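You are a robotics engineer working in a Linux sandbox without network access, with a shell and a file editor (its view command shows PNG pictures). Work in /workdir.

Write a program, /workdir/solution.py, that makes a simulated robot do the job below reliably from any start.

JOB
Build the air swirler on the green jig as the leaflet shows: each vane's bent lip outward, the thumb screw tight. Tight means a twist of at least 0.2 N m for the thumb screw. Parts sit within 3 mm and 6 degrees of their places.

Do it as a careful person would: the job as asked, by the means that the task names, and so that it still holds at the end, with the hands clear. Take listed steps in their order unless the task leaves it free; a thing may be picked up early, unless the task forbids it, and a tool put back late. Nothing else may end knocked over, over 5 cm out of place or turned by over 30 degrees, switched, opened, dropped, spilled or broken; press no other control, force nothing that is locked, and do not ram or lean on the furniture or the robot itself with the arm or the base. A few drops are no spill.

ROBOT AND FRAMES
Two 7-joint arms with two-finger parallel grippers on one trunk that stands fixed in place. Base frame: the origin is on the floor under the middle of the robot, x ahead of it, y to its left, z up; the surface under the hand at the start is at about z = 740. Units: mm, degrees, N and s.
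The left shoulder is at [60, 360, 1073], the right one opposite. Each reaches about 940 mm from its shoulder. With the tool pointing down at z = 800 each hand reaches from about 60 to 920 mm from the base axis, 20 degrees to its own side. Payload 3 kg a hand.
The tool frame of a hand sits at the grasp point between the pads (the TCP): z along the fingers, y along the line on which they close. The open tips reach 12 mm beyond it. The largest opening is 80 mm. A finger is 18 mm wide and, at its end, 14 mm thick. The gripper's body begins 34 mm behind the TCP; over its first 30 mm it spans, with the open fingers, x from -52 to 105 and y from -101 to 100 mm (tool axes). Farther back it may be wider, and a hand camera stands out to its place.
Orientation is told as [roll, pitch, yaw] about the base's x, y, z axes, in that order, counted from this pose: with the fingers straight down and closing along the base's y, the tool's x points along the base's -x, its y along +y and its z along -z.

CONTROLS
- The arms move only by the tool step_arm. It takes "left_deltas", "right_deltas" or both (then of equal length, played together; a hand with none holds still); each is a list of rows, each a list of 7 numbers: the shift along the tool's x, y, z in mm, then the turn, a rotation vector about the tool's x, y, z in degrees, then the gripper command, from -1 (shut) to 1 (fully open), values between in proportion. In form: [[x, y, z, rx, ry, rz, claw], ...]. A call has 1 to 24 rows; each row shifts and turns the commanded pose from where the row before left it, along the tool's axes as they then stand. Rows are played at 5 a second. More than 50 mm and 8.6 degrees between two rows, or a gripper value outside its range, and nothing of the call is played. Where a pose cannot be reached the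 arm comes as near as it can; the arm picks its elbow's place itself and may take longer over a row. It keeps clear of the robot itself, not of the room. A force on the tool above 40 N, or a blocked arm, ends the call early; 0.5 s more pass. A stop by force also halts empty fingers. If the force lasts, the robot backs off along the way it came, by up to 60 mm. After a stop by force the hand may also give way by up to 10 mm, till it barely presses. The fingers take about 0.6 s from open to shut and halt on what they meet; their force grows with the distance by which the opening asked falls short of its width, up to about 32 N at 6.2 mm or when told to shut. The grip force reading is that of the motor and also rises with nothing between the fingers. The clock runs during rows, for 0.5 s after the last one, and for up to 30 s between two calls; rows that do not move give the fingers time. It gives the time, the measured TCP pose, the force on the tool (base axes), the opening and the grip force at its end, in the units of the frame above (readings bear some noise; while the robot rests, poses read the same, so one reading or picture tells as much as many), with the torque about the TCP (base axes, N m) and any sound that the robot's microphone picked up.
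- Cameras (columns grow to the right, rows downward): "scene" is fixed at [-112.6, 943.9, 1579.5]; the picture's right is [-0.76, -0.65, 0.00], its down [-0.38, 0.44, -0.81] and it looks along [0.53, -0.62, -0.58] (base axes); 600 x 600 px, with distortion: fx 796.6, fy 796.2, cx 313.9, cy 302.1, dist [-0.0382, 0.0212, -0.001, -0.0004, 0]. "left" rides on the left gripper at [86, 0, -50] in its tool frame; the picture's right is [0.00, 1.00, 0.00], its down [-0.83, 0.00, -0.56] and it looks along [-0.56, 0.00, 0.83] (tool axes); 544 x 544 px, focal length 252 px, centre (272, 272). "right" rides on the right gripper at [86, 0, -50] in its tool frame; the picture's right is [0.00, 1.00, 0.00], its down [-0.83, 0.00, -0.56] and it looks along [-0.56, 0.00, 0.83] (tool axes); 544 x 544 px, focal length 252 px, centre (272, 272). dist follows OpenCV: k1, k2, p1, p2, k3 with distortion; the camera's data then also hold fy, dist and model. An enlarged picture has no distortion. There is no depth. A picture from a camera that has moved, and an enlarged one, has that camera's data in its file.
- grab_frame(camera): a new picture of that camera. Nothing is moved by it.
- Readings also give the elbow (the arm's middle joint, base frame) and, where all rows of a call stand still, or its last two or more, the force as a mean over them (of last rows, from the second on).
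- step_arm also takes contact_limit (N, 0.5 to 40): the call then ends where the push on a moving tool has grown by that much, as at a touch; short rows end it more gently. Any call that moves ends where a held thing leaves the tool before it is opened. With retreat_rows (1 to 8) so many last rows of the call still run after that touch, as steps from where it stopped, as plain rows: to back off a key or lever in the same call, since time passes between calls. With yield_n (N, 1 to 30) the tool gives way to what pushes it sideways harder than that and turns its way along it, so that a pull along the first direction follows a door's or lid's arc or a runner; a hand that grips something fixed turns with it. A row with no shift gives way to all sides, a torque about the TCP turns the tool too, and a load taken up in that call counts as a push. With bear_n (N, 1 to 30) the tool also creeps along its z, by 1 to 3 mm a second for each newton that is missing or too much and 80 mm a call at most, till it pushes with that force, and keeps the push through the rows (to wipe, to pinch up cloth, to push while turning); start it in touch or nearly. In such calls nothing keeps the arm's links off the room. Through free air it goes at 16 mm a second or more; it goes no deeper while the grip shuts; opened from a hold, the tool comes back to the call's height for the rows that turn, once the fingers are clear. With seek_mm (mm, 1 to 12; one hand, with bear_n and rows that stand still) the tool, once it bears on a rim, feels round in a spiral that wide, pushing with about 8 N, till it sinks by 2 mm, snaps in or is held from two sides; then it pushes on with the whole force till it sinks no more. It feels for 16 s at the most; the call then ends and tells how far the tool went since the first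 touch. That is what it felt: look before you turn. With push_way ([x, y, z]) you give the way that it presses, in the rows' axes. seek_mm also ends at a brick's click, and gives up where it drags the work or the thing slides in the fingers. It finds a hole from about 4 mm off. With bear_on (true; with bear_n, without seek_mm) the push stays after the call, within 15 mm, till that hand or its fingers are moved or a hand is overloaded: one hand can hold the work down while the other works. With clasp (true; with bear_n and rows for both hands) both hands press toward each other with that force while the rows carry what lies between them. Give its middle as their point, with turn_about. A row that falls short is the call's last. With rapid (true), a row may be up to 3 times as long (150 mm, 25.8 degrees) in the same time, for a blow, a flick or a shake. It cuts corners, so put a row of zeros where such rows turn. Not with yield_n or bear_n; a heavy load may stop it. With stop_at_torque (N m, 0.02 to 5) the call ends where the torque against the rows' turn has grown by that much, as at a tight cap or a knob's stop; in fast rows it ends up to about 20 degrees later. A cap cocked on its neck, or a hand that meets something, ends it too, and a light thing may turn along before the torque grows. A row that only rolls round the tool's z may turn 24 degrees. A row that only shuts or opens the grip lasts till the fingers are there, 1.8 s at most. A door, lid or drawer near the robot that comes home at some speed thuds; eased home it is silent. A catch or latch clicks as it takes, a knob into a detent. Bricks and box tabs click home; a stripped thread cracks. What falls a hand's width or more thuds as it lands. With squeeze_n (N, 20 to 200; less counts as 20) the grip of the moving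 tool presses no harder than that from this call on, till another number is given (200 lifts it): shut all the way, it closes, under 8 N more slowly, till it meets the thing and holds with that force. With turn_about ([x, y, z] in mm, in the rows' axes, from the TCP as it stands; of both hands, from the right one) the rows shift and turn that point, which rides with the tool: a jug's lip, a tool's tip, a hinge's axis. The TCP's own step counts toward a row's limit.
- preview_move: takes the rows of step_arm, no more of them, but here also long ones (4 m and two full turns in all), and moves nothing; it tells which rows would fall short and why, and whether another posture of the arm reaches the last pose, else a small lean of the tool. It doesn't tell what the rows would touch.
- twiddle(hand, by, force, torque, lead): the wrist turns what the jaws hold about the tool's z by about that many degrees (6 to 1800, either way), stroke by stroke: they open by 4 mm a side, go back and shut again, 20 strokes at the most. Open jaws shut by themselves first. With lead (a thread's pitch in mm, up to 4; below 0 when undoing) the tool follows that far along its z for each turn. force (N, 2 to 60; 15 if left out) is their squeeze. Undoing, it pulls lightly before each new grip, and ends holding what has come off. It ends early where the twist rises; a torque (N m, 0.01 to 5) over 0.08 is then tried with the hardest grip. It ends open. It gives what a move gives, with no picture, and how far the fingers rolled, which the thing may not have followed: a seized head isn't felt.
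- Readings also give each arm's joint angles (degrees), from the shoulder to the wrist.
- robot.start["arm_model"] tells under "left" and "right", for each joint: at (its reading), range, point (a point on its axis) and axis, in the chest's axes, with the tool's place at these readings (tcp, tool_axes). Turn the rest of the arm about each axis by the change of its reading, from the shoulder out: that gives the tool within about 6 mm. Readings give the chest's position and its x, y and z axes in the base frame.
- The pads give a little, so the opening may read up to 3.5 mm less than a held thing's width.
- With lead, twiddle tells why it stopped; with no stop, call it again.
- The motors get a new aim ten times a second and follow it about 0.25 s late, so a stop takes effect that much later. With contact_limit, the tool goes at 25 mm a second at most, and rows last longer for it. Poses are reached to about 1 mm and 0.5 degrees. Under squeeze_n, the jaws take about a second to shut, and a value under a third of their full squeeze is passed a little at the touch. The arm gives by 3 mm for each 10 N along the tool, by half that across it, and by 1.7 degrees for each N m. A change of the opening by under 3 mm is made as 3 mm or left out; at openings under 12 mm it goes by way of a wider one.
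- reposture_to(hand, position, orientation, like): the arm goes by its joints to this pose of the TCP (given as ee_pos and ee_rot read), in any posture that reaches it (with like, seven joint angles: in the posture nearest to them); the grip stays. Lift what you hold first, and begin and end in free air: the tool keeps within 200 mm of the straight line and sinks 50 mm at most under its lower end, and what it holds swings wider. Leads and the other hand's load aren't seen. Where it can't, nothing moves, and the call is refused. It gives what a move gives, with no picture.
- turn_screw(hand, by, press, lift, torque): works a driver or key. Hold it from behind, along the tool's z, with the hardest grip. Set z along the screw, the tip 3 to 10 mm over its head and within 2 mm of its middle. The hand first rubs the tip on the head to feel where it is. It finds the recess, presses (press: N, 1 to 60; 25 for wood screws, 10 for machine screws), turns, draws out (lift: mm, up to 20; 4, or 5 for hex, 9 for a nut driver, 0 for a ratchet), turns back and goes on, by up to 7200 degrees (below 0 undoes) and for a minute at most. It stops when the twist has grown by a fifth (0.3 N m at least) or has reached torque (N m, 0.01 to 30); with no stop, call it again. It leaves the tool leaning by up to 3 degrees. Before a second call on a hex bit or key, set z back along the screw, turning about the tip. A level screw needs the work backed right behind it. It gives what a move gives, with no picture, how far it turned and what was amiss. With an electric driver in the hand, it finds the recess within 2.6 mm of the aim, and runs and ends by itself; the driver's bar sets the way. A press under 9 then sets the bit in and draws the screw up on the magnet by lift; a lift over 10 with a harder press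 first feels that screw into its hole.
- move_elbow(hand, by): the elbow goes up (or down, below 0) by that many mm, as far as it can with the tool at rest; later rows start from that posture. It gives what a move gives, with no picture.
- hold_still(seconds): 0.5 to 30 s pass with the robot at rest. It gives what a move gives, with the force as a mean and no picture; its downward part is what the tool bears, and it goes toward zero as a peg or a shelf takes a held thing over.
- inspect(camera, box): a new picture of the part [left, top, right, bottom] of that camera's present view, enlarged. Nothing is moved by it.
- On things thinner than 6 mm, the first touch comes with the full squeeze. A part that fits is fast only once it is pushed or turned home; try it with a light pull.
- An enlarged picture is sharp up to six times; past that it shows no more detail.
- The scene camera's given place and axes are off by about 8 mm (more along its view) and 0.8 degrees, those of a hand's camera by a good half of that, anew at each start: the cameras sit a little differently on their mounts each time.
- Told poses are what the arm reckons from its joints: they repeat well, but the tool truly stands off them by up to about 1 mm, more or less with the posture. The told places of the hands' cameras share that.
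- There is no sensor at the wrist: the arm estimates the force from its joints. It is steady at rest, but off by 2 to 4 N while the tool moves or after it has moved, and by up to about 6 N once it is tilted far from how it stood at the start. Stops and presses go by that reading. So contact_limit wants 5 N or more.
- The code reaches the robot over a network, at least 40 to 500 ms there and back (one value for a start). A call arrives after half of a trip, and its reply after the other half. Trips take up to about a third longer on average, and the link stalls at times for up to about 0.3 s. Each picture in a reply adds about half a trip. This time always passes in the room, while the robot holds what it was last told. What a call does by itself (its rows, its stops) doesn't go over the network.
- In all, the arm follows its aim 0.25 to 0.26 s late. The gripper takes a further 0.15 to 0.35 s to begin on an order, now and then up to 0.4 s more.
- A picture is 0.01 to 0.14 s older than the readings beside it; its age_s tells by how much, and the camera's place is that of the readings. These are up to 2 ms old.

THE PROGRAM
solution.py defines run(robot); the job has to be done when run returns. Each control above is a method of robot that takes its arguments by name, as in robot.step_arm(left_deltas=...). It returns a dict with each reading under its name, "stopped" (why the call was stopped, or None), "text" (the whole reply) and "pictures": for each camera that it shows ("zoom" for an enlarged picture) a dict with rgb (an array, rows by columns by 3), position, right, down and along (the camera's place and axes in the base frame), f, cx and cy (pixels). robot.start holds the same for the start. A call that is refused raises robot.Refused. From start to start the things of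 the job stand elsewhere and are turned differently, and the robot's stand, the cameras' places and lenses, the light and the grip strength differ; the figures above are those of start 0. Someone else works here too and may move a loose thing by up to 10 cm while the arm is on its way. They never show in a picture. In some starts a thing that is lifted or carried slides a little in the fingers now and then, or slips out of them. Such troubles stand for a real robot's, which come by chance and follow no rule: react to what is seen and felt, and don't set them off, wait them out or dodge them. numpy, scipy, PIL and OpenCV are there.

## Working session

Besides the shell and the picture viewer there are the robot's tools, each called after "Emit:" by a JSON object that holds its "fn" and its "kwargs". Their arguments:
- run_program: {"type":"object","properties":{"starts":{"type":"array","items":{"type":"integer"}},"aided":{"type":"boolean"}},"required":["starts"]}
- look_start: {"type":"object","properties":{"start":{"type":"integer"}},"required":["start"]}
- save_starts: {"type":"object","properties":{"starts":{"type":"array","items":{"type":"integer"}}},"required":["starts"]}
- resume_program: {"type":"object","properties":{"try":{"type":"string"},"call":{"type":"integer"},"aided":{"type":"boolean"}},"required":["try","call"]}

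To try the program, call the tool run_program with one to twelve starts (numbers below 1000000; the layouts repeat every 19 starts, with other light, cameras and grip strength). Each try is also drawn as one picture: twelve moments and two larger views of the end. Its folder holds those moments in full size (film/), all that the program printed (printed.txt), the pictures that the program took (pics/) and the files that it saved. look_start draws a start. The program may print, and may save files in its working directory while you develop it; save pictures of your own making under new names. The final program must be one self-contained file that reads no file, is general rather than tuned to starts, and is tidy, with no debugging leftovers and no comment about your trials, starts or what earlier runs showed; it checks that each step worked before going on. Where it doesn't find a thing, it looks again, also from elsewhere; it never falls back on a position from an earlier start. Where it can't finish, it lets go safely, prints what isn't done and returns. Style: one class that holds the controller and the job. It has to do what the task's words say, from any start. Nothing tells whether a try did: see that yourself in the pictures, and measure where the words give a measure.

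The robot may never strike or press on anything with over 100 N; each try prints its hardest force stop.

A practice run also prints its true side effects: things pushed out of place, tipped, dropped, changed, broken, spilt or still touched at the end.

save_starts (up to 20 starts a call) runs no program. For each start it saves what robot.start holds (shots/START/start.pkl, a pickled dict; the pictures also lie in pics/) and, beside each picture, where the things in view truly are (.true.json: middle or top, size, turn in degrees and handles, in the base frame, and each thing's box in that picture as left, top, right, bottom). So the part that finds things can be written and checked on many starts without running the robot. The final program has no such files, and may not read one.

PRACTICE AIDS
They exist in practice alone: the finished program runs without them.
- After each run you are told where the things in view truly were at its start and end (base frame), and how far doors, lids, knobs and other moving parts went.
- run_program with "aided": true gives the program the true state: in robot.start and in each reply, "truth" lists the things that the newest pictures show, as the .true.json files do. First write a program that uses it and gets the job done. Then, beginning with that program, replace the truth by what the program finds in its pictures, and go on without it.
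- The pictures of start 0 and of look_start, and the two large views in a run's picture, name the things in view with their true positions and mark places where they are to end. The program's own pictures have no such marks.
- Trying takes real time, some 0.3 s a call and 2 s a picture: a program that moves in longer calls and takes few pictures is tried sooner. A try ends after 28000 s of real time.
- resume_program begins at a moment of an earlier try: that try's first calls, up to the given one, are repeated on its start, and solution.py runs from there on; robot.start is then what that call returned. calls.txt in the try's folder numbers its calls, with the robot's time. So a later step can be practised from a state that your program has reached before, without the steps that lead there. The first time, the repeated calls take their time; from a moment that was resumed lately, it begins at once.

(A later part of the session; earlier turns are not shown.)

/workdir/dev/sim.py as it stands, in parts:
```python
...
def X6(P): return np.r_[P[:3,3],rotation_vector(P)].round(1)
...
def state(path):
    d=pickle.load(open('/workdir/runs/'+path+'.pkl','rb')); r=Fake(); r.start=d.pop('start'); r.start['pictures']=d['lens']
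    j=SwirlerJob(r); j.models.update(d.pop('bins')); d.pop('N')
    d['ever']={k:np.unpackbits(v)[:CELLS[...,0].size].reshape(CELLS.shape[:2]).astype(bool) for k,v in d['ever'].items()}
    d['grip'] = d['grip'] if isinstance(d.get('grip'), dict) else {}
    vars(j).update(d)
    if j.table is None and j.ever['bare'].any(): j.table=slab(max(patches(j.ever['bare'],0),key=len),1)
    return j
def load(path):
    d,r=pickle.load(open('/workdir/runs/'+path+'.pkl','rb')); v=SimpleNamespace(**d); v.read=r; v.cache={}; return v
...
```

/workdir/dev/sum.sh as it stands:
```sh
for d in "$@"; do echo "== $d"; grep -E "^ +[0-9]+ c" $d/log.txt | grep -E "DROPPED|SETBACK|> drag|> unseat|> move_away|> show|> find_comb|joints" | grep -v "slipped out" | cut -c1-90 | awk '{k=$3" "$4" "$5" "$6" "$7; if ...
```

Emit:
{"fn": "run_program", "kwargs": {"starts": [100,101,102,103,104,105,106,107,108,109,110,111]}}

```text
start 100: the program ran to its end; ended at 809 s after 313 calls; force stops 0; side effects: none; picture: runs/029_start100/film.png
truly, at the start (base frame, mm): back plate middle [651.0, 219.0, 773.0], turned 165.0 degrees; swirl vane middle [592.0, -103.0, 769.0], turned 0.0 degrees; swirl vane middle [592.0, -139.0, 769.0], turned 0.0 degrees; swirl vane middle [592.0, -175.0, 769.0], turned 0.0 degrees; swirl vane middle [592.0, -211.0, 769.0], turned 0.0 degrees; swirl vane middle [592.0, -247.0, 769.0], turned 0.0 degrees; swirl vane middle [592.0, -283.0, 769.0], turned 0.0 degrees; shroud plate middle [592.0, 454.0, 747.0], turned 116.0 degrees; flame cone middle [430.0, 19.0, 750.0], turned -26.0 degrees; thumb screw middle [768.0, -294.0, 754.0], turned 139.0 degrees; vane comb middle [588.0, -196.0, 745.0], turned -90.0 degrees; screw block middle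 [670.0, -250.0, 754.0], turned -90.0 degrees
truly, at the end (base frame, mm): back plate middle [600.0, 20.0, 785.0], turned 149.0 degrees; swirl vane middle [559.0, 24.0, 781.0], turned -139.0 degrees; swirl vane middle [617.0, -18.0, 781.0], turned -19.0 degrees; swirl vane middle [576.0, -14.0, 781.0], turned -79.0 degrees; swirl vane middle [624.0, 54.0, 781.0], turned 101.0 degrees; swirl vane middle [641.0, 16.0, 781.0], turned 41.0 degrees; swirl vane middle [583.0, 58.0, 781.0], turned 160.0 degrees; shroud plate middle [600.0, 20.0, 806.0], turned 89.0 degrees; flame cone middle [600.0, 20.0, 824.0], turned -13.0 degrees; thumb screw middle [600.0, 20.0, 826.0], turned 60.0 degrees; screw block middle [670.0, -250.0, 754.0], turned -90.0 degrees; parts bin middle [890.0, -450.0, 800.0], turned -94.0 degrees; parts bin middle [890.0, 490.0, 800.0], turned -87.0 degrees; vane comb middle [588.0, -196.0, 745.0], turned -90.0 degrees
END 808.6

start 101: the program ran to its end; ended at 769 s after 322 calls; force stops 0; side effects: none; picture: runs/029_start101/film.png
truly, at the start (base frame, mm): back plate middle [534.0, 48.0, 773.0], turned -143.0 degrees; swirl vane middle [685.0, -115.0, 769.0], turned -27.0 degrees; swirl vane middle [669.0, -147.0, 769.0], turned -27.0 degrees; swirl vane middle [653.0, -179.0, 769.0], turned -27.0 degrees; swirl vane middle [637.0, -211.0, 769.0], turned -27.0 degrees; swirl vane middle [621.0, -243.0, 769.0], turned -27.0 degrees; swirl vane middle [604.0, -275.0, 769.0], turned -27.0 degrees; shroud plate middle [671.0, 411.0, 747.0], turned -9.0 degrees; flame cone middle [872.0, -24.0, 750.0], turned -9.0 degrees; thumb screw middle [860.0, -127.0, 754.0], turned -177.0 degrees; vane comb middle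 [640.0, -196.0, 745.0], turned -117.0 degrees
truly, at the end (base frame, mm): back plate middle [750.0, 70.0, 785.0], turned -150.0 degrees; swirl vane middle [791.0, 66.0, 781.0], turned 40.0 degrees; swirl vane middle [774.0, 104.0, 781.0], turned 101.0 degrees; swirl vane middle [733.0, 108.0, 781.0], turned 160.0 degrees; swirl vane middle [767.0, 33.0, 781.0], turned -20.0 degrees; swirl vane middle [709.0, 74.0, 781.0], turned -140.0 degrees; swirl vane middle [726.0, 37.0, 781.0], turned -80.0 degrees; shroud plate middle [750.0, 70.0, 806.0], turned -30.0 degrees; flame cone middle [750.0, 70.0, 824.0], turned -69.0 degrees; thumb screw middle [750.0, 70.0, 826.0], turned 91.0 degrees; vane comb middle [640.0, -196.0, 745.0], turned -117.0 degrees; screw block middle [820.0, -200.0, 754.0], turned -90.0 degrees; parts bin middle [1040.0, -400.0, 800.0], turned -94.0 degrees
END 769.1

start 102: the program ran to its end; ended at 911 s after 430 calls; force stops 0; side effects: none; picture: runs/029_start102/film.png
truly, at the start (base frame, mm): back plate middle [536.0, 78.0, 773.0], turned 106.0 degrees; swirl vane middle [636.0, -176.0, 769.0], turned 19.0 degrees; swirl vane middle [648.0, -210.0, 769.0], turned 19.0 degrees; swirl vane middle [660.0, -244.0, 769.0], turned 19.0 degrees; swirl vane middle [672.0, -278.0, 769.0], turned 19.0 degrees; swirl vane middle [684.0, -312.0, 769.0], turned 19.0 degrees; swirl vane middle [696.0, -346.0, 769.0], turned 19.0 degrees; shroud plate middle [734.0, 400.0, 747.0], turned -131.0 degrees; flame cone middle [836.0, 64.0, 750.0], turned 25.0 degrees; thumb screw middle [538.0, -268.0, 754.0], turned 106.0 degrees; vane comb middle [663.0, -265.0, 745.0], turned -71.0 degrees; screw block middle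 [770.0, -250.0, 754.0], turned -90.0 degrees; swirler leaflet middle [1009.0, 126.0, 873.0], turned -91.0 degrees
truly, at the end (base frame, mm): back plate middle [700.0, 20.0, 785.0], turned 91.0 degrees; swirl vane middle [659.0, 23.0, 781.0], turned -139.0 degrees; swirl vane middle [677.0, -14.0, 781.0], turned -79.0 degrees; swirl vane middle [741.0, 17.0, 781.0], turned 41.0 degrees; swirl vane middle [682.0, 58.0, 781.0], turned 160.0 degrees; swirl vane middle [718.0, -17.0, 781.0], turned -19.0 degrees; swirl vane middle [723.0, 54.0, 781.0], turned 101.0 degrees; shroud plate middle [700.0, 21.0, 806.0], turned -150.0 degrees; flame cone middle [700.0, 20.0, 824.0], turned 130.0 degrees; thumb screw middle [700.0, 20.0, 826.0], turned -165.0 degrees; vane comb middle [664.0, -265.0, 745.0], turned -71.0 degrees; screw block middle [770.0, -250.0, 754.0], turned -90.0 degrees; parts bin middle [990.0, -450.0, 800.0], turned -94.0 degrees; parts bin middle [990.0, 490.0, 800.0], turned -87.0 degrees
ODD IndexError('list index out of range')
END 910.8

start 103: the program ran to its end; ended at 623 s after 277 calls; force stops 0; side effects: none; picture: runs/029_start103/film.png
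truly, at the start (base frame, mm): back plate middle [625.0, 297.0, 773.0], turned -23.0 degrees; swirl vane middle [547.0, -88.0, 769.0], turned -35.0 degrees; swirl vane middle [526.0, -117.0, 769.0], turned -35.0 degrees; swirl vane middle [505.0, -147.0, 769.0], turned -35.0 degrees; swirl vane middle [484.0, -176.0, 769.0], turned -35.0 degrees; swirl vane middle [463.0, -206.0, 769.0], turned -35.0 degrees; swirl vane middle [443.0, -235.0, 769.0], turned -35.0 degrees; shroud plate middle [630.0, 548.0, 747.0], turned -51.0 degrees; flame cone middle [539.0, 57.0, 750.0], turned 8.0 degrees; thumb screw middle [675.0, -51.0, 754.0], turned -50.0 degrees; vane comb middle [490.0, -162.0, 745.0], turned -125.0 degrees; screw block middle [720.0, -200.0, 754.0], turned -90.0 degrees; swirler leaflet middle [908.0, 58.0, 873.0], turned -93.0 degrees
truly, at the end (base frame, mm): back plate middle [650.0, 70.0, 785.0], turned -30.0 degrees; swirl vane middle [609.0, 74.0, 781.0], turned -139.0 degrees; swirl vane middle [667.0, 32.0, 781.0], turned -20.0 degrees; swirl vane middle [626.0, 36.0, 781.0], turned -80.0 degrees; swirl vane middle [691.0, 66.0, 781.0], turned 41.0 degrees; swirl vane middle [674.0, 103.0, 781.0], turned 101.0 degrees; swirl vane middle [633.0, 107.0, 781.0], turned 160.0 degrees; shroud plate middle [650.0, 70.0, 806.0], turned -90.0 degrees; flame cone middle [650.0, 70.0, 824.0], turned -53.0 degrees; thumb screw middle [650.0, 70.0, 826.0], turned 82.0 degrees; screw block middle [720.0, -200.0, 754.0], turned -90.0 degrees; parts bin middle [940.0, -400.0, 800.0], turned -94.0 degrees; parts bin middle [940.0, 540.0, 800.0], turned -87.0 degrees; vane comb middle [490.0, -162.0, 745.0], turned -125.0 degrees; swirler leaflet middle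 [908.0, 58.0, 873.0], turned -93.0 degrees
END 623.3

start 104: the program ran to its end; ended at 714 s after 295 calls; force stops 0; side effects: none; picture: runs/029_start104/film.png
truly, at the start (base frame, mm): back plate middle [565.0, 100.0, 773.0], turned -61.0 degrees; swirl vane middle [737.0, -101.0, 769.0], turned 3.0 degrees; swirl vane middle [738.0, -137.0, 769.0], turned 3.0 degrees; swirl vane middle [740.0, -173.0, 769.0], turned 3.0 degrees; swirl vane middle [742.0, -209.0, 769.0], turned 3.0 degrees; swirl vane middle [743.0, -245.0, 769.0], turned 3.0 degrees; swirl vane middle [745.0, -281.0, 769.0], turned 3.0 degrees; shroud plate middle [738.0, 308.0, 747.0], turned 99.0 degrees; flame cone middle [586.0, -310.0, 750.0], turned 74.0 degrees; thumb screw middle [660.0, -370.0, 754.0], turned -25.0 degrees; vane comb middle [737.0, -194.0, 745.0], turned -87.0 degrees
truly, at the end (base frame, mm): back plate middle [750.0, 20.0, 785.0], turned -89.0 degrees; swirl vane middle [774.0, 54.0, 781.0], turned 102.0 degrees; swirl vane middle [709.0, 23.0, 781.0], turned -139.0 degrees; swirl vane middle [727.0, -14.0, 781.0], turned -79.0 degrees; swirl vane middle [768.0, -17.0, 781.0], turned -19.0 degrees; swirl vane middle [791.0, 17.0, 781.0], turned 41.0 degrees; swirl vane middle [732.0, 57.0, 781.0], turned 161.0 degrees; shroud plate middle [751.0, 20.0, 806.0], turned 90.0 degrees; flame cone middle [750.0, 20.0, 824.0], turned 104.0 degrees; thumb screw middle [750.0, 20.0, 826.0], turned 84.0 degrees; screw block middle [820.0, -250.0, 754.0], turned -90.0 degrees; vane comb middle [737.0, -194.0, 745.0], turned -87.0 degrees
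END 713.7

start 105: the program ran to its end; ended at 661 s after 298 calls; force stops 0; side effects: none; picture: runs/029_start105/film.png
truly, at the start (base frame, mm): back plate middle [538.0, 142.0, 773.0], turned 86.0 degrees; swirl vane middle [626.0, -111.0, 769.0], turned 7.0 degrees; swirl vane middle [630.0, -147.0, 769.0], turned 7.0 degrees; swirl vane middle [634.0, -182.0, 769.0], turned 7.0 degrees; swirl vane middle [638.0, -218.0, 769.0], turned 7.0 degrees; swirl vane middle [643.0, -254.0, 769.0], turned 7.0 degrees; swirl vane middle [647.0, -290.0, 769.0], turned 7.0 degrees; shroud plate middle [633.0, 385.0, 747.0], turned 23.0 degrees; flame cone middle [571.0, -6.0, 750.0], turned -75.0 degrees; thumb screw middle [696.0, -403.0, 754.0], turned 147.0 degrees; vane comb middle [633.0, -203.0, 745.0], turned -83.0 degrees; screw block middle [770.0, -250.0, 754.0], turned -90.0 degrees
truly, at the end (base frame, mm): back plate middle [700.0, 20.0, 785.0], turned 90.0 degrees; swirl vane middle [659.0, 24.0, 781.0], turned -140.0 degrees; swirl vane middle [676.0, -13.0, 781.0], turned -79.0 degrees; swirl vane middle [741.0, 16.0, 781.0], turned 40.0 degrees; swirl vane middle [724.0, 53.0, 781.0], turned 100.0 degrees; swirl vane middle [683.0, 58.0, 781.0], turned 160.0 degrees; swirl vane middle [717.0, -18.0, 781.0], turned -20.0 degrees; shroud plate middle [699.0, 20.0, 806.0], turned -31.0 degrees; flame cone middle [701.0, 20.0, 824.0], turned -148.0 degrees; thumb screw middle [700.0, 20.0, 826.0], turned 82.0 degrees; screw block middle [770.0, -250.0, 754.0], turned -90.0 degrees; vane comb middle [633.0, -203.0, 745.0], turned -83.0 degrees; parts bin middle [990.0, -450.0, 800.0], turned -94.0 degrees; parts bin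 middle [990.0, 490.0, 800.0], turned -87.0 degrees
END 660.6

start 106: the program ran to its end; ended at 709 s after 295 calls; force stops 0; side effects: none; picture: runs/029_start106/film.png
truly, at the start (base frame, mm): back plate middle [531.0, 172.0, 773.0], turned -122.0 degrees; swirl vane middle [638.0, -142.0, 769.0], turned -7.0 degrees; swirl vane middle [633.0, -178.0, 769.0], turned -7.0 degrees; swirl vane middle [629.0, -213.0, 769.0], turned -7.0 degrees; swirl vane middle [625.0, -249.0, 769.0], turned -7.0 degrees; swirl vane middle [621.0, -285.0, 769.0], turned -7.0 degrees; swirl vane middle [617.0, -321.0, 769.0], turned -7.0 degrees; shroud plate middle [503.0, 415.0, 747.0], turned -177.0 degrees; flame cone middle [885.0, -250.0, 750.0], turned 16.0 degrees; thumb screw middle [548.0, -89.0, 754.0], turned -172.0 degrees; vane comb middle [623.0, -234.0, 745.0], turned -97.0 degrees; screw block middle [720.0, -250.0, 754.0], turned -90.0 degrees
truly, at the end (base frame, mm): back plate middle [650.0, 20.0, 785.0], turned -150.0 degrees; swirl vane middle [609.0, 23.0, 781.0], turned -138.0 degrees; swirl vane middle [626.0, -13.0, 781.0], turned -79.0 degrees; swirl vane middle [673.0, 54.0, 781.0], turned 101.0 degrees; swirl vane middle [691.0, 17.0, 781.0], turned 42.0 degrees; swirl vane middle [632.0, 57.0, 781.0], turned 162.0 degrees; shroud plate middle [650.0, 20.0, 806.0], turned 150.0 degrees; flame cone middle [650.0, 20.0, 824.0], turned 90.0 degrees; thumb screw middle [650.0, 20.0, 826.0], turned 107.0 degrees; screw block middle [720.0, -250.0, 754.0], turned -90.0 degrees; vane comb middle [623.0, -234.0, 745.0], turned -97.0 degrees; parts bin middle [940.0, -450.0, 800.0], turned -94.0 degrees; parts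 bin middle [940.0, 490.0, 800.0], turned -87.0 degrees; swirler leaflet middle [924.0, 82.0, 873.0], turned -81.0 degrees
END 708.9

start 107: the program ran to its end; ended at 698 s after 282 calls; force stops 0; side effects: none; picture: runs/029_start107/film.png
truly, at the start (base frame, mm): back plate middle [508.0, 184.0, 773.0], turned -173.0 degrees; swirl vane middle [514.0, -172.0, 769.0], turned -13.0 degrees; swirl vane middle [506.0, -207.0, 769.0], turned -13.0 degrees; swirl vane middle [498.0, -243.0, 769.0], turned -13.0 degrees; swirl vane middle [490.0, -278.0, 769.0], turned -13.0 degrees; swirl vane middle [482.0, -313.0, 769.0], turned -13.0 degrees; swirl vane middle [474.0, -348.0, 769.0], turned -13.0 degrees; shroud plate middle [626.0, 394.0, 747.0], turned 100.0 degrees; flame cone middle [698.0, -392.0, 750.0], turned 149.0 degrees; thumb screw middle [769.0, -186.0, 754.0], turned 64.0 degrees; vane comb middle [490.0, -262.0, 745.0], turned -103.0 degrees; swirler leaflet middle [932.0, 18.0, 873.0], turned -89.0 degrees; screw block middle [720.0, -300.0, 754.0], turned -90.0 degrees
truly, at the end (base frame, mm): back plate middle [650.0, -30.0, 785.0], turned 151.0 degrees; swirl vane middle [609.0, -27.0, 781.0], turned -139.0 degrees; swirl vane middle [667.0, -67.0, 781.0], turned -19.0 degrees; swirl vane middle [626.0, -63.0, 781.0], turned -79.0 degrees; swirl vane middle [673.0, 4.0, 781.0], turned 101.0 degrees; swirl vane middle [691.0, -33.0, 781.0], turned 41.0 degrees; swirl vane middle [632.0, 7.0, 781.0], turned 161.0 degrees; shroud plate middle [650.0, -30.0, 806.0], turned 90.0 degrees; flame cone middle [650.0, -30.0, 824.0], turned 180.0 degrees; thumb screw middle [650.0, -30.0, 826.0], turned 67.0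 degrees; screw block middle [720.0, -300.0, 754.0], turned -90.0 degrees; parts bin middle [940.0, 440.0, 800.0], turned -87.0 degrees; vane comb middle [490.0, -263.0, 745.0], turned -103.0 degrees; parts bin middle [940.0, -500.0, 800.0], turned -94.0 degrees
END 698.1

start 108: the program ran to its end; ended at 637 s after 270 calls; force stops 0; side effects: none; picture: runs/029_start108/film.png
truly, at the start (base frame, mm): back plate middle [815.0, 274.0, 773.0], turned 94.0 degrees; swirl vane middle [678.0, -110.0, 769.0], turned 1.0 degrees; swirl vane middle [678.0, -146.0, 769.0], turned 1.0 degrees; swirl vane middle [679.0, -182.0, 769.0], turned 1.0 degrees; swirl vane middle [679.0, -218.0, 769.0], turned 1.0 degrees; swirl vane middle [680.0, -254.0, 769.0], turned 1.0 degrees; swirl vane middle [680.0, -290.0, 769.0], turned 1.0 degrees; shroud plate middle [721.0, 466.0, 747.0], turned -136.0 degrees; flame cone middle [887.0, -96.0, 750.0], turned 155.0 degrees; thumb screw middle [612.0, 60.0, 754.0], turned 57.0 degrees; vane comb middle [675.0, -203.0, 745.0], turned -89.0 degrees; screw block middle [820.0, -200.0, 754.0], turned -90.0 degrees
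truly, at the end (base frame, mm): back plate middle [750.0, 70.0, 785.0], turned 90.0 degrees; swirl vane middle [791.0, 66.0, 781.0], turned 40.0 degrees; swirl vane middle [774.0, 104.0, 781.0], turned 100.0 degrees; swirl vane middle [710.0, 74.0, 781.0], turned -140.0 degrees; swirl vane middle [768.0, 32.0, 781.0], turned -20.0 degrees; swirl vane middle [726.0, 37.0, 781.0], turned -80.0 degrees; swirl vane middle [733.0, 108.0, 781.0], turned 160.0 degrees; shroud plate middle [750.0, 69.0, 806.0], turned -150.0 degrees; flame cone middle [750.0, 69.0, 824.0], turned 110.0 degrees; thumb screw middle [750.0, 70.0, 826.0], turned 102.0 degrees; vane comb middle [675.0, -203.0, 745.0], turned -89.0 degrees; screw block middle [820.0, -200.0, 754.0], turned -90.0 degrees; parts bin middle [1040.0, -400.0, 800.0], turned -94.0 degrees
END 637.0

start 109: the program ran to its end; ended at 656 s after 287 calls; force stops 0; side effects: none; picture: runs/029_start109/film.png
truly, at the start (base frame, mm): back plate middle [536.0, 267.0, 773.0], turned -158.0 degrees; swirl vane middle [484.0, -88.0, 769.0], turned 1.0 degrees; swirl vane middle [485.0, -124.0, 769.0], turned 1.0 degrees; swirl vane middle [485.0, -160.0, 769.0], turned 1.0 degrees; swirl vane middle [485.0, -196.0, 769.0], turned 1.0 degrees; swirl vane middle [486.0, -232.0, 769.0], turned 1.0 degrees; swirl vane middle [486.0, -268.0, 769.0], turned 1.0 degrees; shroud plate middle [649.0, 476.0, 747.0], turned 152.0 degrees; flame cone middle [744.0, -202.0, 750.0], turned 158.0 degrees; thumb screw middle [593.0, -354.0, 754.0], turned -3.0 degrees; swirler leaflet middle [909.0, 151.0, 873.0], turned -91.0 degrees; vane comb middle [482.0, -181.0, 745.0], turned -89.0 degrees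; screw block middle [670.0, -200.0, 754.0], turned -90.0 degrees
truly, at the end (base frame, mm): back plate middle [600.0, 70.0, 785.0], turned -151.0 degrees; swirl vane middle [559.0, 74.0, 781.0], turned -139.0 degrees; swirl vane middle [617.0, 32.0, 781.0], turned -21.0 degrees; swirl vane middle [576.0, 37.0, 781.0], turned -80.0 degrees; swirl vane middle [624.0, 104.0, 781.0], turned 100.0 degrees; swirl vane middle [641.0, 66.0, 781.0], turned 41.0 degrees; swirl vane middle [583.0, 108.0, 781.0], turned 160.0 degrees; shroud plate middle [600.0, 70.0, 806.0], turned 89.0 degrees; flame cone middle [600.0, 70.0, 824.0], turned -173.0 degrees; thumb screw middle [600.0, 70.0, 826.0], turned 65.0 degrees; parts bin middle [890.0, -400.0, 800.0], turned -94.0 degrees; screw block middle [670.0, -200.0, 754.0], turned -90.0 degrees; parts bin middle [890.0, 540.0, 800.0], turned -87.0 degrees; swirler leaflet middle [909.0, 151.0, 873.0], turned -91.0 degrees; vane comb middle [482.0, -181.0, 745.0], turned -89.0 degrees
END 655.7

start 110: the program ran to its end; ended at 724 s after 280 calls; force stops 0; side effects: none; picture: runs/029_start110/film.png
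truly, at the start (base frame, mm): back plate middle [528.0, 300.0, 773.0], turned -178.0 degrees; swirl vane middle [575.0, -52.0, 769.0], turned 10.0 degrees; swirl vane middle [581.0, -87.0, 769.0], turned 10.0 degrees; swirl vane middle [587.0, -123.0, 769.0], turned 10.0 degrees; swirl vane middle [593.0, -158.0, 769.0], turned 10.0 degrees; swirl vane middle [599.0, -194.0, 769.0], turned 10.0 degrees; swirl vane middle [605.0, -229.0, 769.0], turned 10.0 degrees; shroud plate middle [612.0, 521.0, 747.0], turned -3.0 degrees; flame cone middle [791.0, -185.0, 750.0], turned 34.0 degrees; thumb screw middle [699.0, 217.0, 754.0], turned 107.0 degrees; vane comb middle [587.0, -144.0, 745.0], turned -80.0 degrees; screw block middle [670.0, -150.0, 754.0], turned -90.0 degrees; swirler leaflet middle [872.0, 154.0, 873.0], turned -96.0 degrees; parts bin middle [890.0, -350.0, 800.0], turned -94.0 degrees
truly, at the end (base frame, mm): back plate middle [600.0, 120.0, 785.0], turned 150.0 degrees; swirl vane middle [559.0, 124.0, 781.0], turned -139.0 degrees; swirl vane middle [618.0, 82.0, 781.0], turned -20.0 degrees; swirl vane middle [576.0, 86.0, 781.0], turned -80.0 degrees; swirl vane middle [624.0, 153.0, 781.0], turned 102.0 degrees; swirl vane middle [641.0, 116.0, 781.0], turned 41.0 degrees; swirl vane middle [583.0, 157.0, 781.0], turned 161.0 degrees; shroud plate middle [601.0, 120.0, 806.0], turned -31.0 degrees; flame cone middle [600.0, 119.0, 824.0], turned 168.0 degrees; thumb screw middle [600.0, 120.0, 826.0], turned 118.0 degrees; parts bin middle [890.0, -350.0, 800.0], turned -94.0 degrees; swirler leaflet middle [872.0, 154.0, 873.0], turned -96.0 degrees; screw block middle [670.0, -150.0, 754.0], turned -90.0 degrees; parts bin middle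 [890.0, 590.0, 800.0], turned -87.0 degrees; vane comb middle [587.0, -144.0, 745.0], turned -80.0 degrees
END 723.4

start 111: the program ran to its end; ended at 655 s after 398 calls; force stops 0; side effects: none; picture: runs/029_start111/film.png
truly, at the start (base frame, mm): back plate middle [619.0, 318.0, 773.0], turned 39.0 degrees; swirl vane middle [528.0, 28.0, 769.0], turned 38.0 degrees; swirl vane middle [550.0, -1.0, 769.0], turned 38.0 degrees; swirl vane middle [572.0, -29.0, 769.0], turned 38.0 degrees; swirl vane middle [594.0, -58.0, 769.0], turned 38.0 degrees; swirl vane middle [616.0, -86.0, 769.0], turned 38.0 degrees; swirl vane middle [638.0, -115.0, 769.0], turned 38.0 degrees; shroud plate middle [647.0, 537.0, 747.0], turned 137.0 degrees; flame cone middle [604.0, 168.0, 750.0], turned 20.0 degrees; thumb screw middle [619.0, -276.0, 754.0], turned 65.0 degrees; vane comb middle [582.0, -48.0, 745.0], turned -52.0 degrees; screw block middle [770.0, -200.0, 754.0], turned -90.0 degrees
truly, at the end (base frame, mm): back plate middle [699.0, 70.0, 785.0], turned 30.0 degrees; swirl vane middle [675.0, 37.0, 781.0], turned -80.0 degrees; swirl vane middle [724.0, 103.0, 781.0], turned 100.0 degrees; swirl vane middle [683.0, 108.0, 781.0], turned 161.0 degrees; swirl vane middle [741.0, 66.0, 781.0], turned 40.0 degrees; swirl vane middle [717.0, 33.0, 781.0], turned -20.0 degrees; swirl vane middle [658.0, 74.0, 781.0], turned -139.0 degrees; shroud plate middle [699.0, 70.0, 806.0], turned 91.0 degrees; flame cone middle [700.0, 70.0, 824.0], turned 4.0 degrees; thumb screw middle [699.0, 70.0, 834.0], turned -7.0 degrees; swirler leaflet middle [926.0, 82.0, 873.0], turned -72.0 degrees; vane comb middle [582.0, -48.0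, 745.0], turned -52.0 degrees; screw block middle [770.0, -200.0, 754.0], turned -90.0 degrees; parts bin middle [990.0, -400.0, 800.0], turned -94.0 degrees
While clearing the hands: the left hand did not get where it should
Not done: tightening (the left hand did not get where it should)
END 655.2
```

```bash
cd /workdir/runs; sh ../dev/sum.sh 029_start* | cut -c1-420; grep -A12 "SETBACK Traceback" 029_start102/log.txt | cut -c1-170; grep -E "^ +[0-9]+ c" 029_start111/log.txt | grep -v offset | grep -B8 -A14 -m1 "> tighten" | cut -c1-420; grep -A9 "> check_vanes" 029_start106/log.txt | grep vane | cut -c1-120
```

```text
== 029_start100
 c50 !back plate is not where it was;
== 029_start101
 c47 > move_away flame cone;
== 029_start102
 c97 SETBACK Traceback (most recent call last):; c160 joints;
== 029_start103

== 029_start104
 c91 !comb is not where it was; c92 > find_comb;
== 029_start105

== 029_start106

== 029_start107

== 029_start108

== 029_start109

== 029_start110

== 029_start111
 c374 !left hand did not get where it should;
  151 c97 SETBACK Traceback (most recent call last):
  File "solution.py", line 1987, in g
    try: return f(self)
                ~^^^^^^
  File "solution.py", line 1911, in next_step
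    self.locate(next(reversed(self.lost)))
    ~~~~~~~~~~~^^^^^^^^^^^^^^^^^^^^^^^^^^^
  File "solution.py", line 1993, in g
    try: r = f(self, *a, **k)
             ~^^^^^^^^^^^^^^^
  File "solution.py", line 1237, in locate
    pose, quality = best_pose(views, name, model, centre, search, hints) if len(views) > 1 else (None, 0)
                    ~~~~~~~~~^^^^^^^^^^^^^^^^^^^^^^^^^^^^^^^^^^^^^^^^^^^
  613 c362   fit v93 thumb screw q0.12 d -0.2 0.1 0.2 0.0 -0.3 0.7 <698 71 868 h-172 l90>
  613 c362   fit v93 flame cone q0.86 d 0.1 -0.5 0.4 0.4 0.1 -0.0 <699 70 813 h-15 l0>
  613 c362 > lower left <697 74 852 h120 l46> 14.5 [25.7 -0.1 31. ]
  621 c366   eased [697.8  73.  852.7] F [ 6.14 -4.78  3.59] open 26.3
  621 c366 < lower True cpu 0.0
  626 c370   fit v94 flame cone q0.92 d 1.2 -0.7 0.4 0.1 0.0 -0.0 <700 69 813 h-15 l0>
  626 c370   fit v94 thumb screw q0.73 d 0.1 0.4 -0.1 0.0 0.6 -0.1 <700 69 849 h-44 l90>
  626 c370 < bring True cpu 0.7
  626 c370 > tighten
  629 c372   call step_arm None | left hand out of reach, approached as far as the arm can: row 4 (row 4: joint 5, 6, 7 at its end (1 is at the shoulder); short by 20.0 mm and 6.0 degrees)
  630 c373   call step_arm None | left hand out of reach, approached as far as the arm can: row 2 (row 2: joint 5, 6, 7 at its end (1 is at the shoulder); short by 18.0 mm and 5.0 degrees)
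  631 c374   call step_arm None | left hand out of reach, approached as far as the arm can: row 2 (row 2: joint 5, 6, 7 at its end (1 is at the shoulder); short by 18.0 mm and 5.0 degrees)
  631 c374 ! tighten RuntimeError('the left hand did not get where it should')
  631 c374 SETBACK the left hand did not get where it should
  631 c374 > clear_hands
  631 c374 > tighten
  632 c375   call step_arm None | left hand out of reach, approached as far as the arm can: row 2 (row 2: joint 5, 6, 7 at its end (1 is at the shoulder); short by 18.0 mm and 5.0 degrees)
  633 c376   call step_arm None | left hand out of reach, approached as far as the arm can: row 2 (row 2: joint 5, 6, 7 at its end (1 is at the shoulder); short by 18.0 mm and 5.0 degrees)
  634 c377   call step_arm None | left hand out of reach, approached as far as the arm can: row 2 (row 2: joint 5, 6, 7 at its end (1 is at the shoulder); short by 18.0 mm and 5.0 degrees)
  634 c377 ! tighten RuntimeError('the left hand did not get where it should')
  634 c377 SETBACK the left hand did not get where it should
  634 c377 > clear_hands
  634 c377 > tighten
  344 c196 > check_vanes
  354 c200   fit v57 vane 1 q0.72 d -0.0 -0.1 0.6 -0.4 -0.1 0.7 <609 27 763 h-139 l0>
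  354 c200   fit v57 vane 2 q0.83 d -0.3 0.1 0.2 -0.4 -0.2 0.1 <622 -12 762 h-80 l0>
  354 c200   fit v57 vane 3 q0.76 d -0.4 0.5 1.4 -0.0 0.2 0.2 <677 49 764 h100 l0>
  354 c200   fit v57 vane 4 q0.77 d 0.2 -0.0 1.1 -0.2 0.3 0.6 <690 10 763 h41 l0>
```

View /workdir/runs/029_start111/film.png

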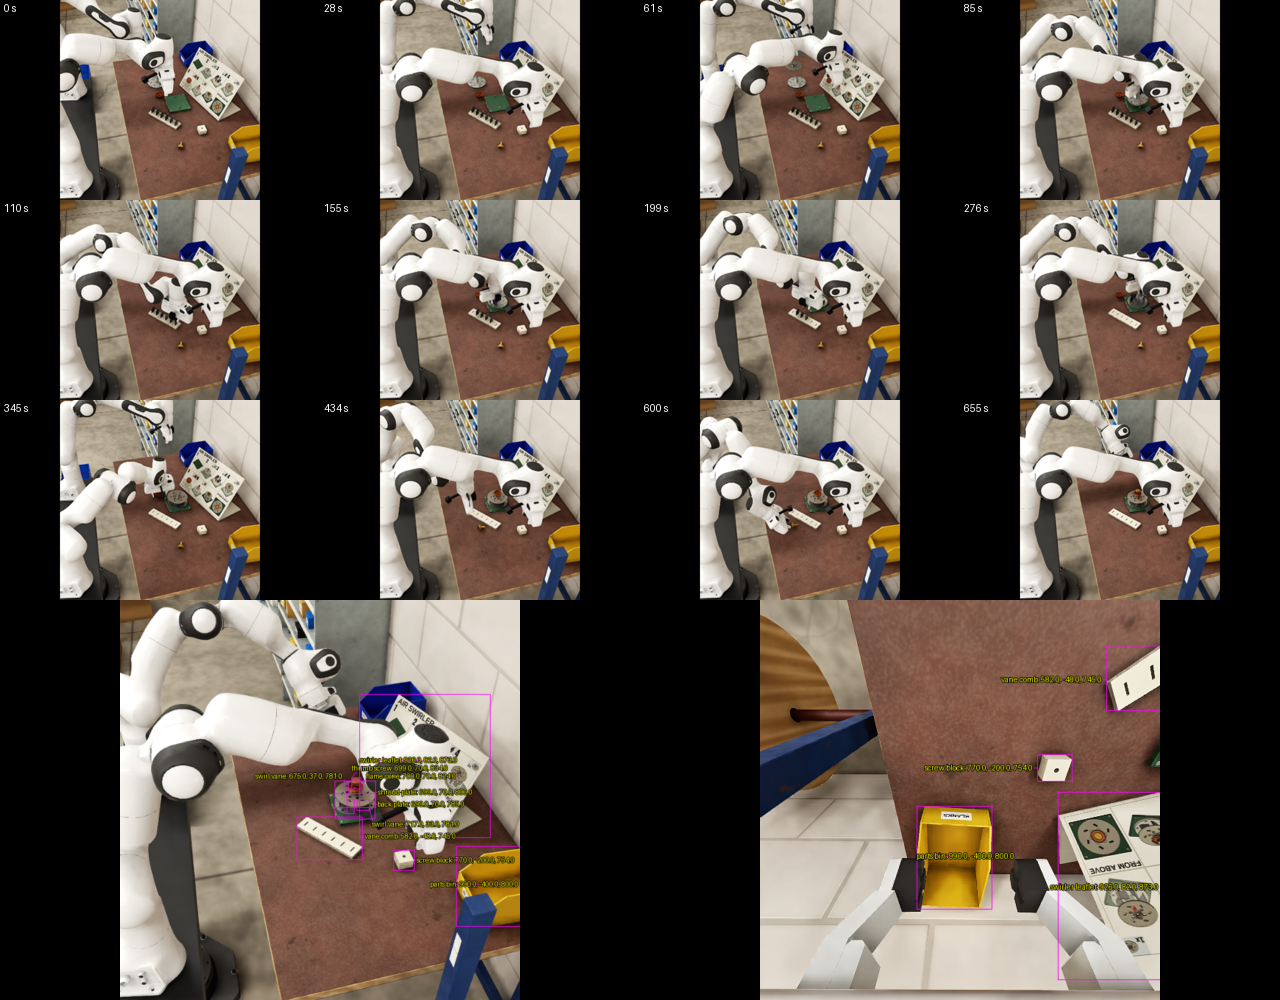

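```bash
cd /workdir/dev; cat > m5.py <<'EOF'
from sim import *
for n in range(80,96):
    try: v=load('029_start111/v%03d'%n)
    except: break
    r=v.read['read']; print(n,v.hand,r['time_s'],r['left_ee_pos'],r['left_ee_rot'],r['left_joint angles'])
j=state('029_start111/s374'); print(j.arm['left'].limits.T); print(X6(j.aim['left']))
EOF
python3 m5.py; cd ../runs; grep -E "^ +[0-9]+ c" 029_start111/log.txt | grep -v -E "offset|fit v" | grep -A40 -m1 "> bring thumb" | cut -c1-220; grep -A24 "SETBACK Traceback" 029_start102/log.txt | tail -12 | cut -c1-170
```

```text
80 left 490.9 [499.0, -89.8, 780.6] [-0.2, 14.9, -179.8] [28.7, 39.7, 16.8, 111.6, -50.0, 27.2, -94.4]
81 left 502.6 [445.1, -90.3, 808.4] [0.1, 45.0, -179.9] [53.4, 30.7, 0.6, 121.4, -93.9, 35.2, -41.2]
82 left 523.4 [451.7, -80.3, 945.6] [0.0, 0.2, 0.0] [43.3, 15.8, 5.2, 117.4, -1.7, 47.0, 49.5]
83 left 525.8 [521.3, 59.9, 945.1] [0.0, 0.2, 0.0] [32.8, 10.0, 0.2, 125.8, 0.1, 44.4, 32.9]
84 left 528.2 [591.4, -80.5, 945.1] [0.0, 0.2, 0.0] [39.5, 32.0, 0.2, 91.7, 0.1, 56.4, 39.6]
85 left 530.6 [521.6, -220.1, 944.9] [0.0, 0.2, 0.0] [49.6, 42.3, 2.6, 74.4, -1.8, 63.4, 52.4]
86 left 537.9 [372.9, -64.8, 944.8] [0.0, 0.2, 0.0] [49.2, 6.6, 4.4, 130.6, -0.5, 42.9, 54.0]
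87 left 540.4 [443.2, 75.3, 944.8] [0.0, 0.2, 0.0] [39.4, -0.9, -2.8, 140.3, 0.1, 40.7, 36.5]
88 left 542.8 [512.7, -64.4, 945.2] [0.0, 0.2, 0.0] [45.2, 20.5, -2.2, 110.1, 1.2, 49.5, 42.4]
89 left 545.2 [443.4, -204.7, 944.9] [0.0, 0.2, 0.0] [54.4, 30.7, 1.7, 94.0, -0.8, 55.4, 56.3]
90 right 560.5 [699.6, 380.8, 1050.3] [0.0, 0.2, 0.0] [15.4, 17.9, -19.5, 98.9, 6.5, 64.5, -6.0]
91 right 576.3 [699.7, 380.6, 1050.2] [0.0, 0.2, 0.0] [15.4, 17.9, -19.4, 98.9, 6.5, 64.5, -6.0]
92 left 597.6 [441.2, -89.6, 809.8] [-0.2, 44.9, 179.6] [62.7, 30.6, -9.0, 121.9, -91.1, 31.2, -41.2]
93 left 613.4 [696.7, 73.5, 886.5] [-0.2, -45.0, -59.6] [2.8, 51.3, 10.3, 78.9, -124.9, -32.6, 84.4]
94 left 625.6 [669.0, 122.0, 903.1] [0.2, -46.3, -59.9] [-9.6, 44.3, 18.4, 94.2, -120.3, -30.0, 71.2]
[[-164.  -99. -164.    6. -164.  -33. -209.]
 [ 164.   99.  164.  174.  164.  179.  119.]]
[671.8 166.5 924.4  61.8 130.4 -28.6]
  361 c227 > bring thumb screw
  361 c227 > plan_laying thumb screw [24]
  361 c227 < plan_laying (right grip<-0 0 3 h180 l0> None <530 -120 754 h0 l0>) cpu 0.7
  361 c227 > take right thumb screw grip<-0 0 3 h180 l0>
  372 c233   eased [ 612.5 -289.4  757.9] F [-0.48  0.53  0.19] open 40.3
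  374 c234   shut right 26.3
  375 c235 > lay right thumb screw <530 -120 754 h0 l0>
  383 c239   eased [ 530.3 -119.7  757.6] F [-0.43  0.    4.86] open 26.3
  388 c242 < bring True cpu 1.0
  388 c242 > bring thumb screw
  388 c242 > take left thumb screw grip<-2 0 2 h-0 l45>
  406 c250   eased [ 526.3 -116.9  756.9] F [-0.72  1.8   2.62] open 41.8
  408 c251   shut left 26.3
  409 c252 > seat left thumb screw flame cone <0 0 36 h135 l90>
  410 c253   call step_arm stopped in row 3 (left hand): the held thing left the tool; the commanded pose is now the  | 
  410 c253 > lose thumb screw
  410 c253 ! seat RuntimeError('the thumb screw slipped out of the fingers')
  410 c253 ! bring RuntimeError('the thumb screw slipped out of the fingers')
  410 c253 SETBACK the thumb screw slipped out of the fingers
  410 c253 > clear_hands
  412 c254 > locate thumb screw
  428 c264   best v63 thumb screw q0.51 [ 531.4 -123.2  769.4] 534.2 -119.7 754.4 -97.4 -11.2 -122.2
  442 c272   best v67 thumb screw q0.38 [ 531.  -124.3  769.6] 533.5 -119.8 754.9 -95.2 -7.3 -120.1
  455 c280   best v71 thumb screw q0.70 [ 547.1 -117.   750.7] 532.7 -120.0 755.9 -140.7 -5.9 28.9
  468 c288   best v75 thumb screw q0.76 [ 546.7 -117.3  751.1] 532.2 -120.2 756.0 -140.9 -5.9 27.5
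  468 c288 < locate None cpu 16.3
  468 c288 > bring thumb screw
  468 c288 > plan_laying thumb screw [24]
  468 c288 < plan_laying (left grip<-1 -2 -3 h-8 l33> None <500 -90 754 h0 l30>) cpu 0.2
  468 c288 > take left thumb screw grip<-1 -2 -3 h-8 l33>
  486 c295   eased [ 532.5 -121.3  758.7] F [ 1.26 -0.58  0.54] open 40.0
  488 c296   shut left 26.3
  489 c297 > lay left thumb screw <500 -90 754 h0 l30>
  495 c301   call step_arm stopped in row 10 (left hand): the force on the tool changed by as much as was asked; the  | 
  495 c301   eased [498.5 -89.9 757.6] F [ 0.6  1.2 -0.5] open 26.3
  500 c304 < bring True cpu 0.4
  500 c304 > bring thumb screw
  500 c304 > take left thumb screw grip<-2 0 2 h-0 l45>
  509 c310   eased [496.2 -87.5 757.2] F [0.1  1.89 3.38] open 40.3
  510 c311   shut left 26.3
  512 c312 > seat left thumb screw flame cone <0 0 36 h135 l90>
  File "solution.py", line 2010, in best_pose
    pose, q = _best(views, name, model, *a); log('  best v%d' % views[0].n, name, 'q%.2f' % q, brief(placed(pose, model.middle)), X6(pose))
              ~~~~~^^^^^^^^^^^^^^^^^^^^^^^^
  File "solution.py", line 827, in best_pose
    starts += [starts[len(hints)] @ middle @ turn(*flip) @ inv(middle) for flip in 180 * np.eye(3)]
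               ~~~~~~^^^^^^^^^^^^
IndexError: list index out of range

  151 c97 > clear_hands
  151 c97 > locate vane 1
  165 c105   best v39 vane 1 q0.77 [599.9 -50.6 744.6] 612.0 -37.0 741.7 82.7 -41.9 -42.0
  183 c113   best v43 vane 1 q0.77 [600.1 -50.6 744.5] 612.2 -37.0 741.6 82.7 -42.0 -42.0
```

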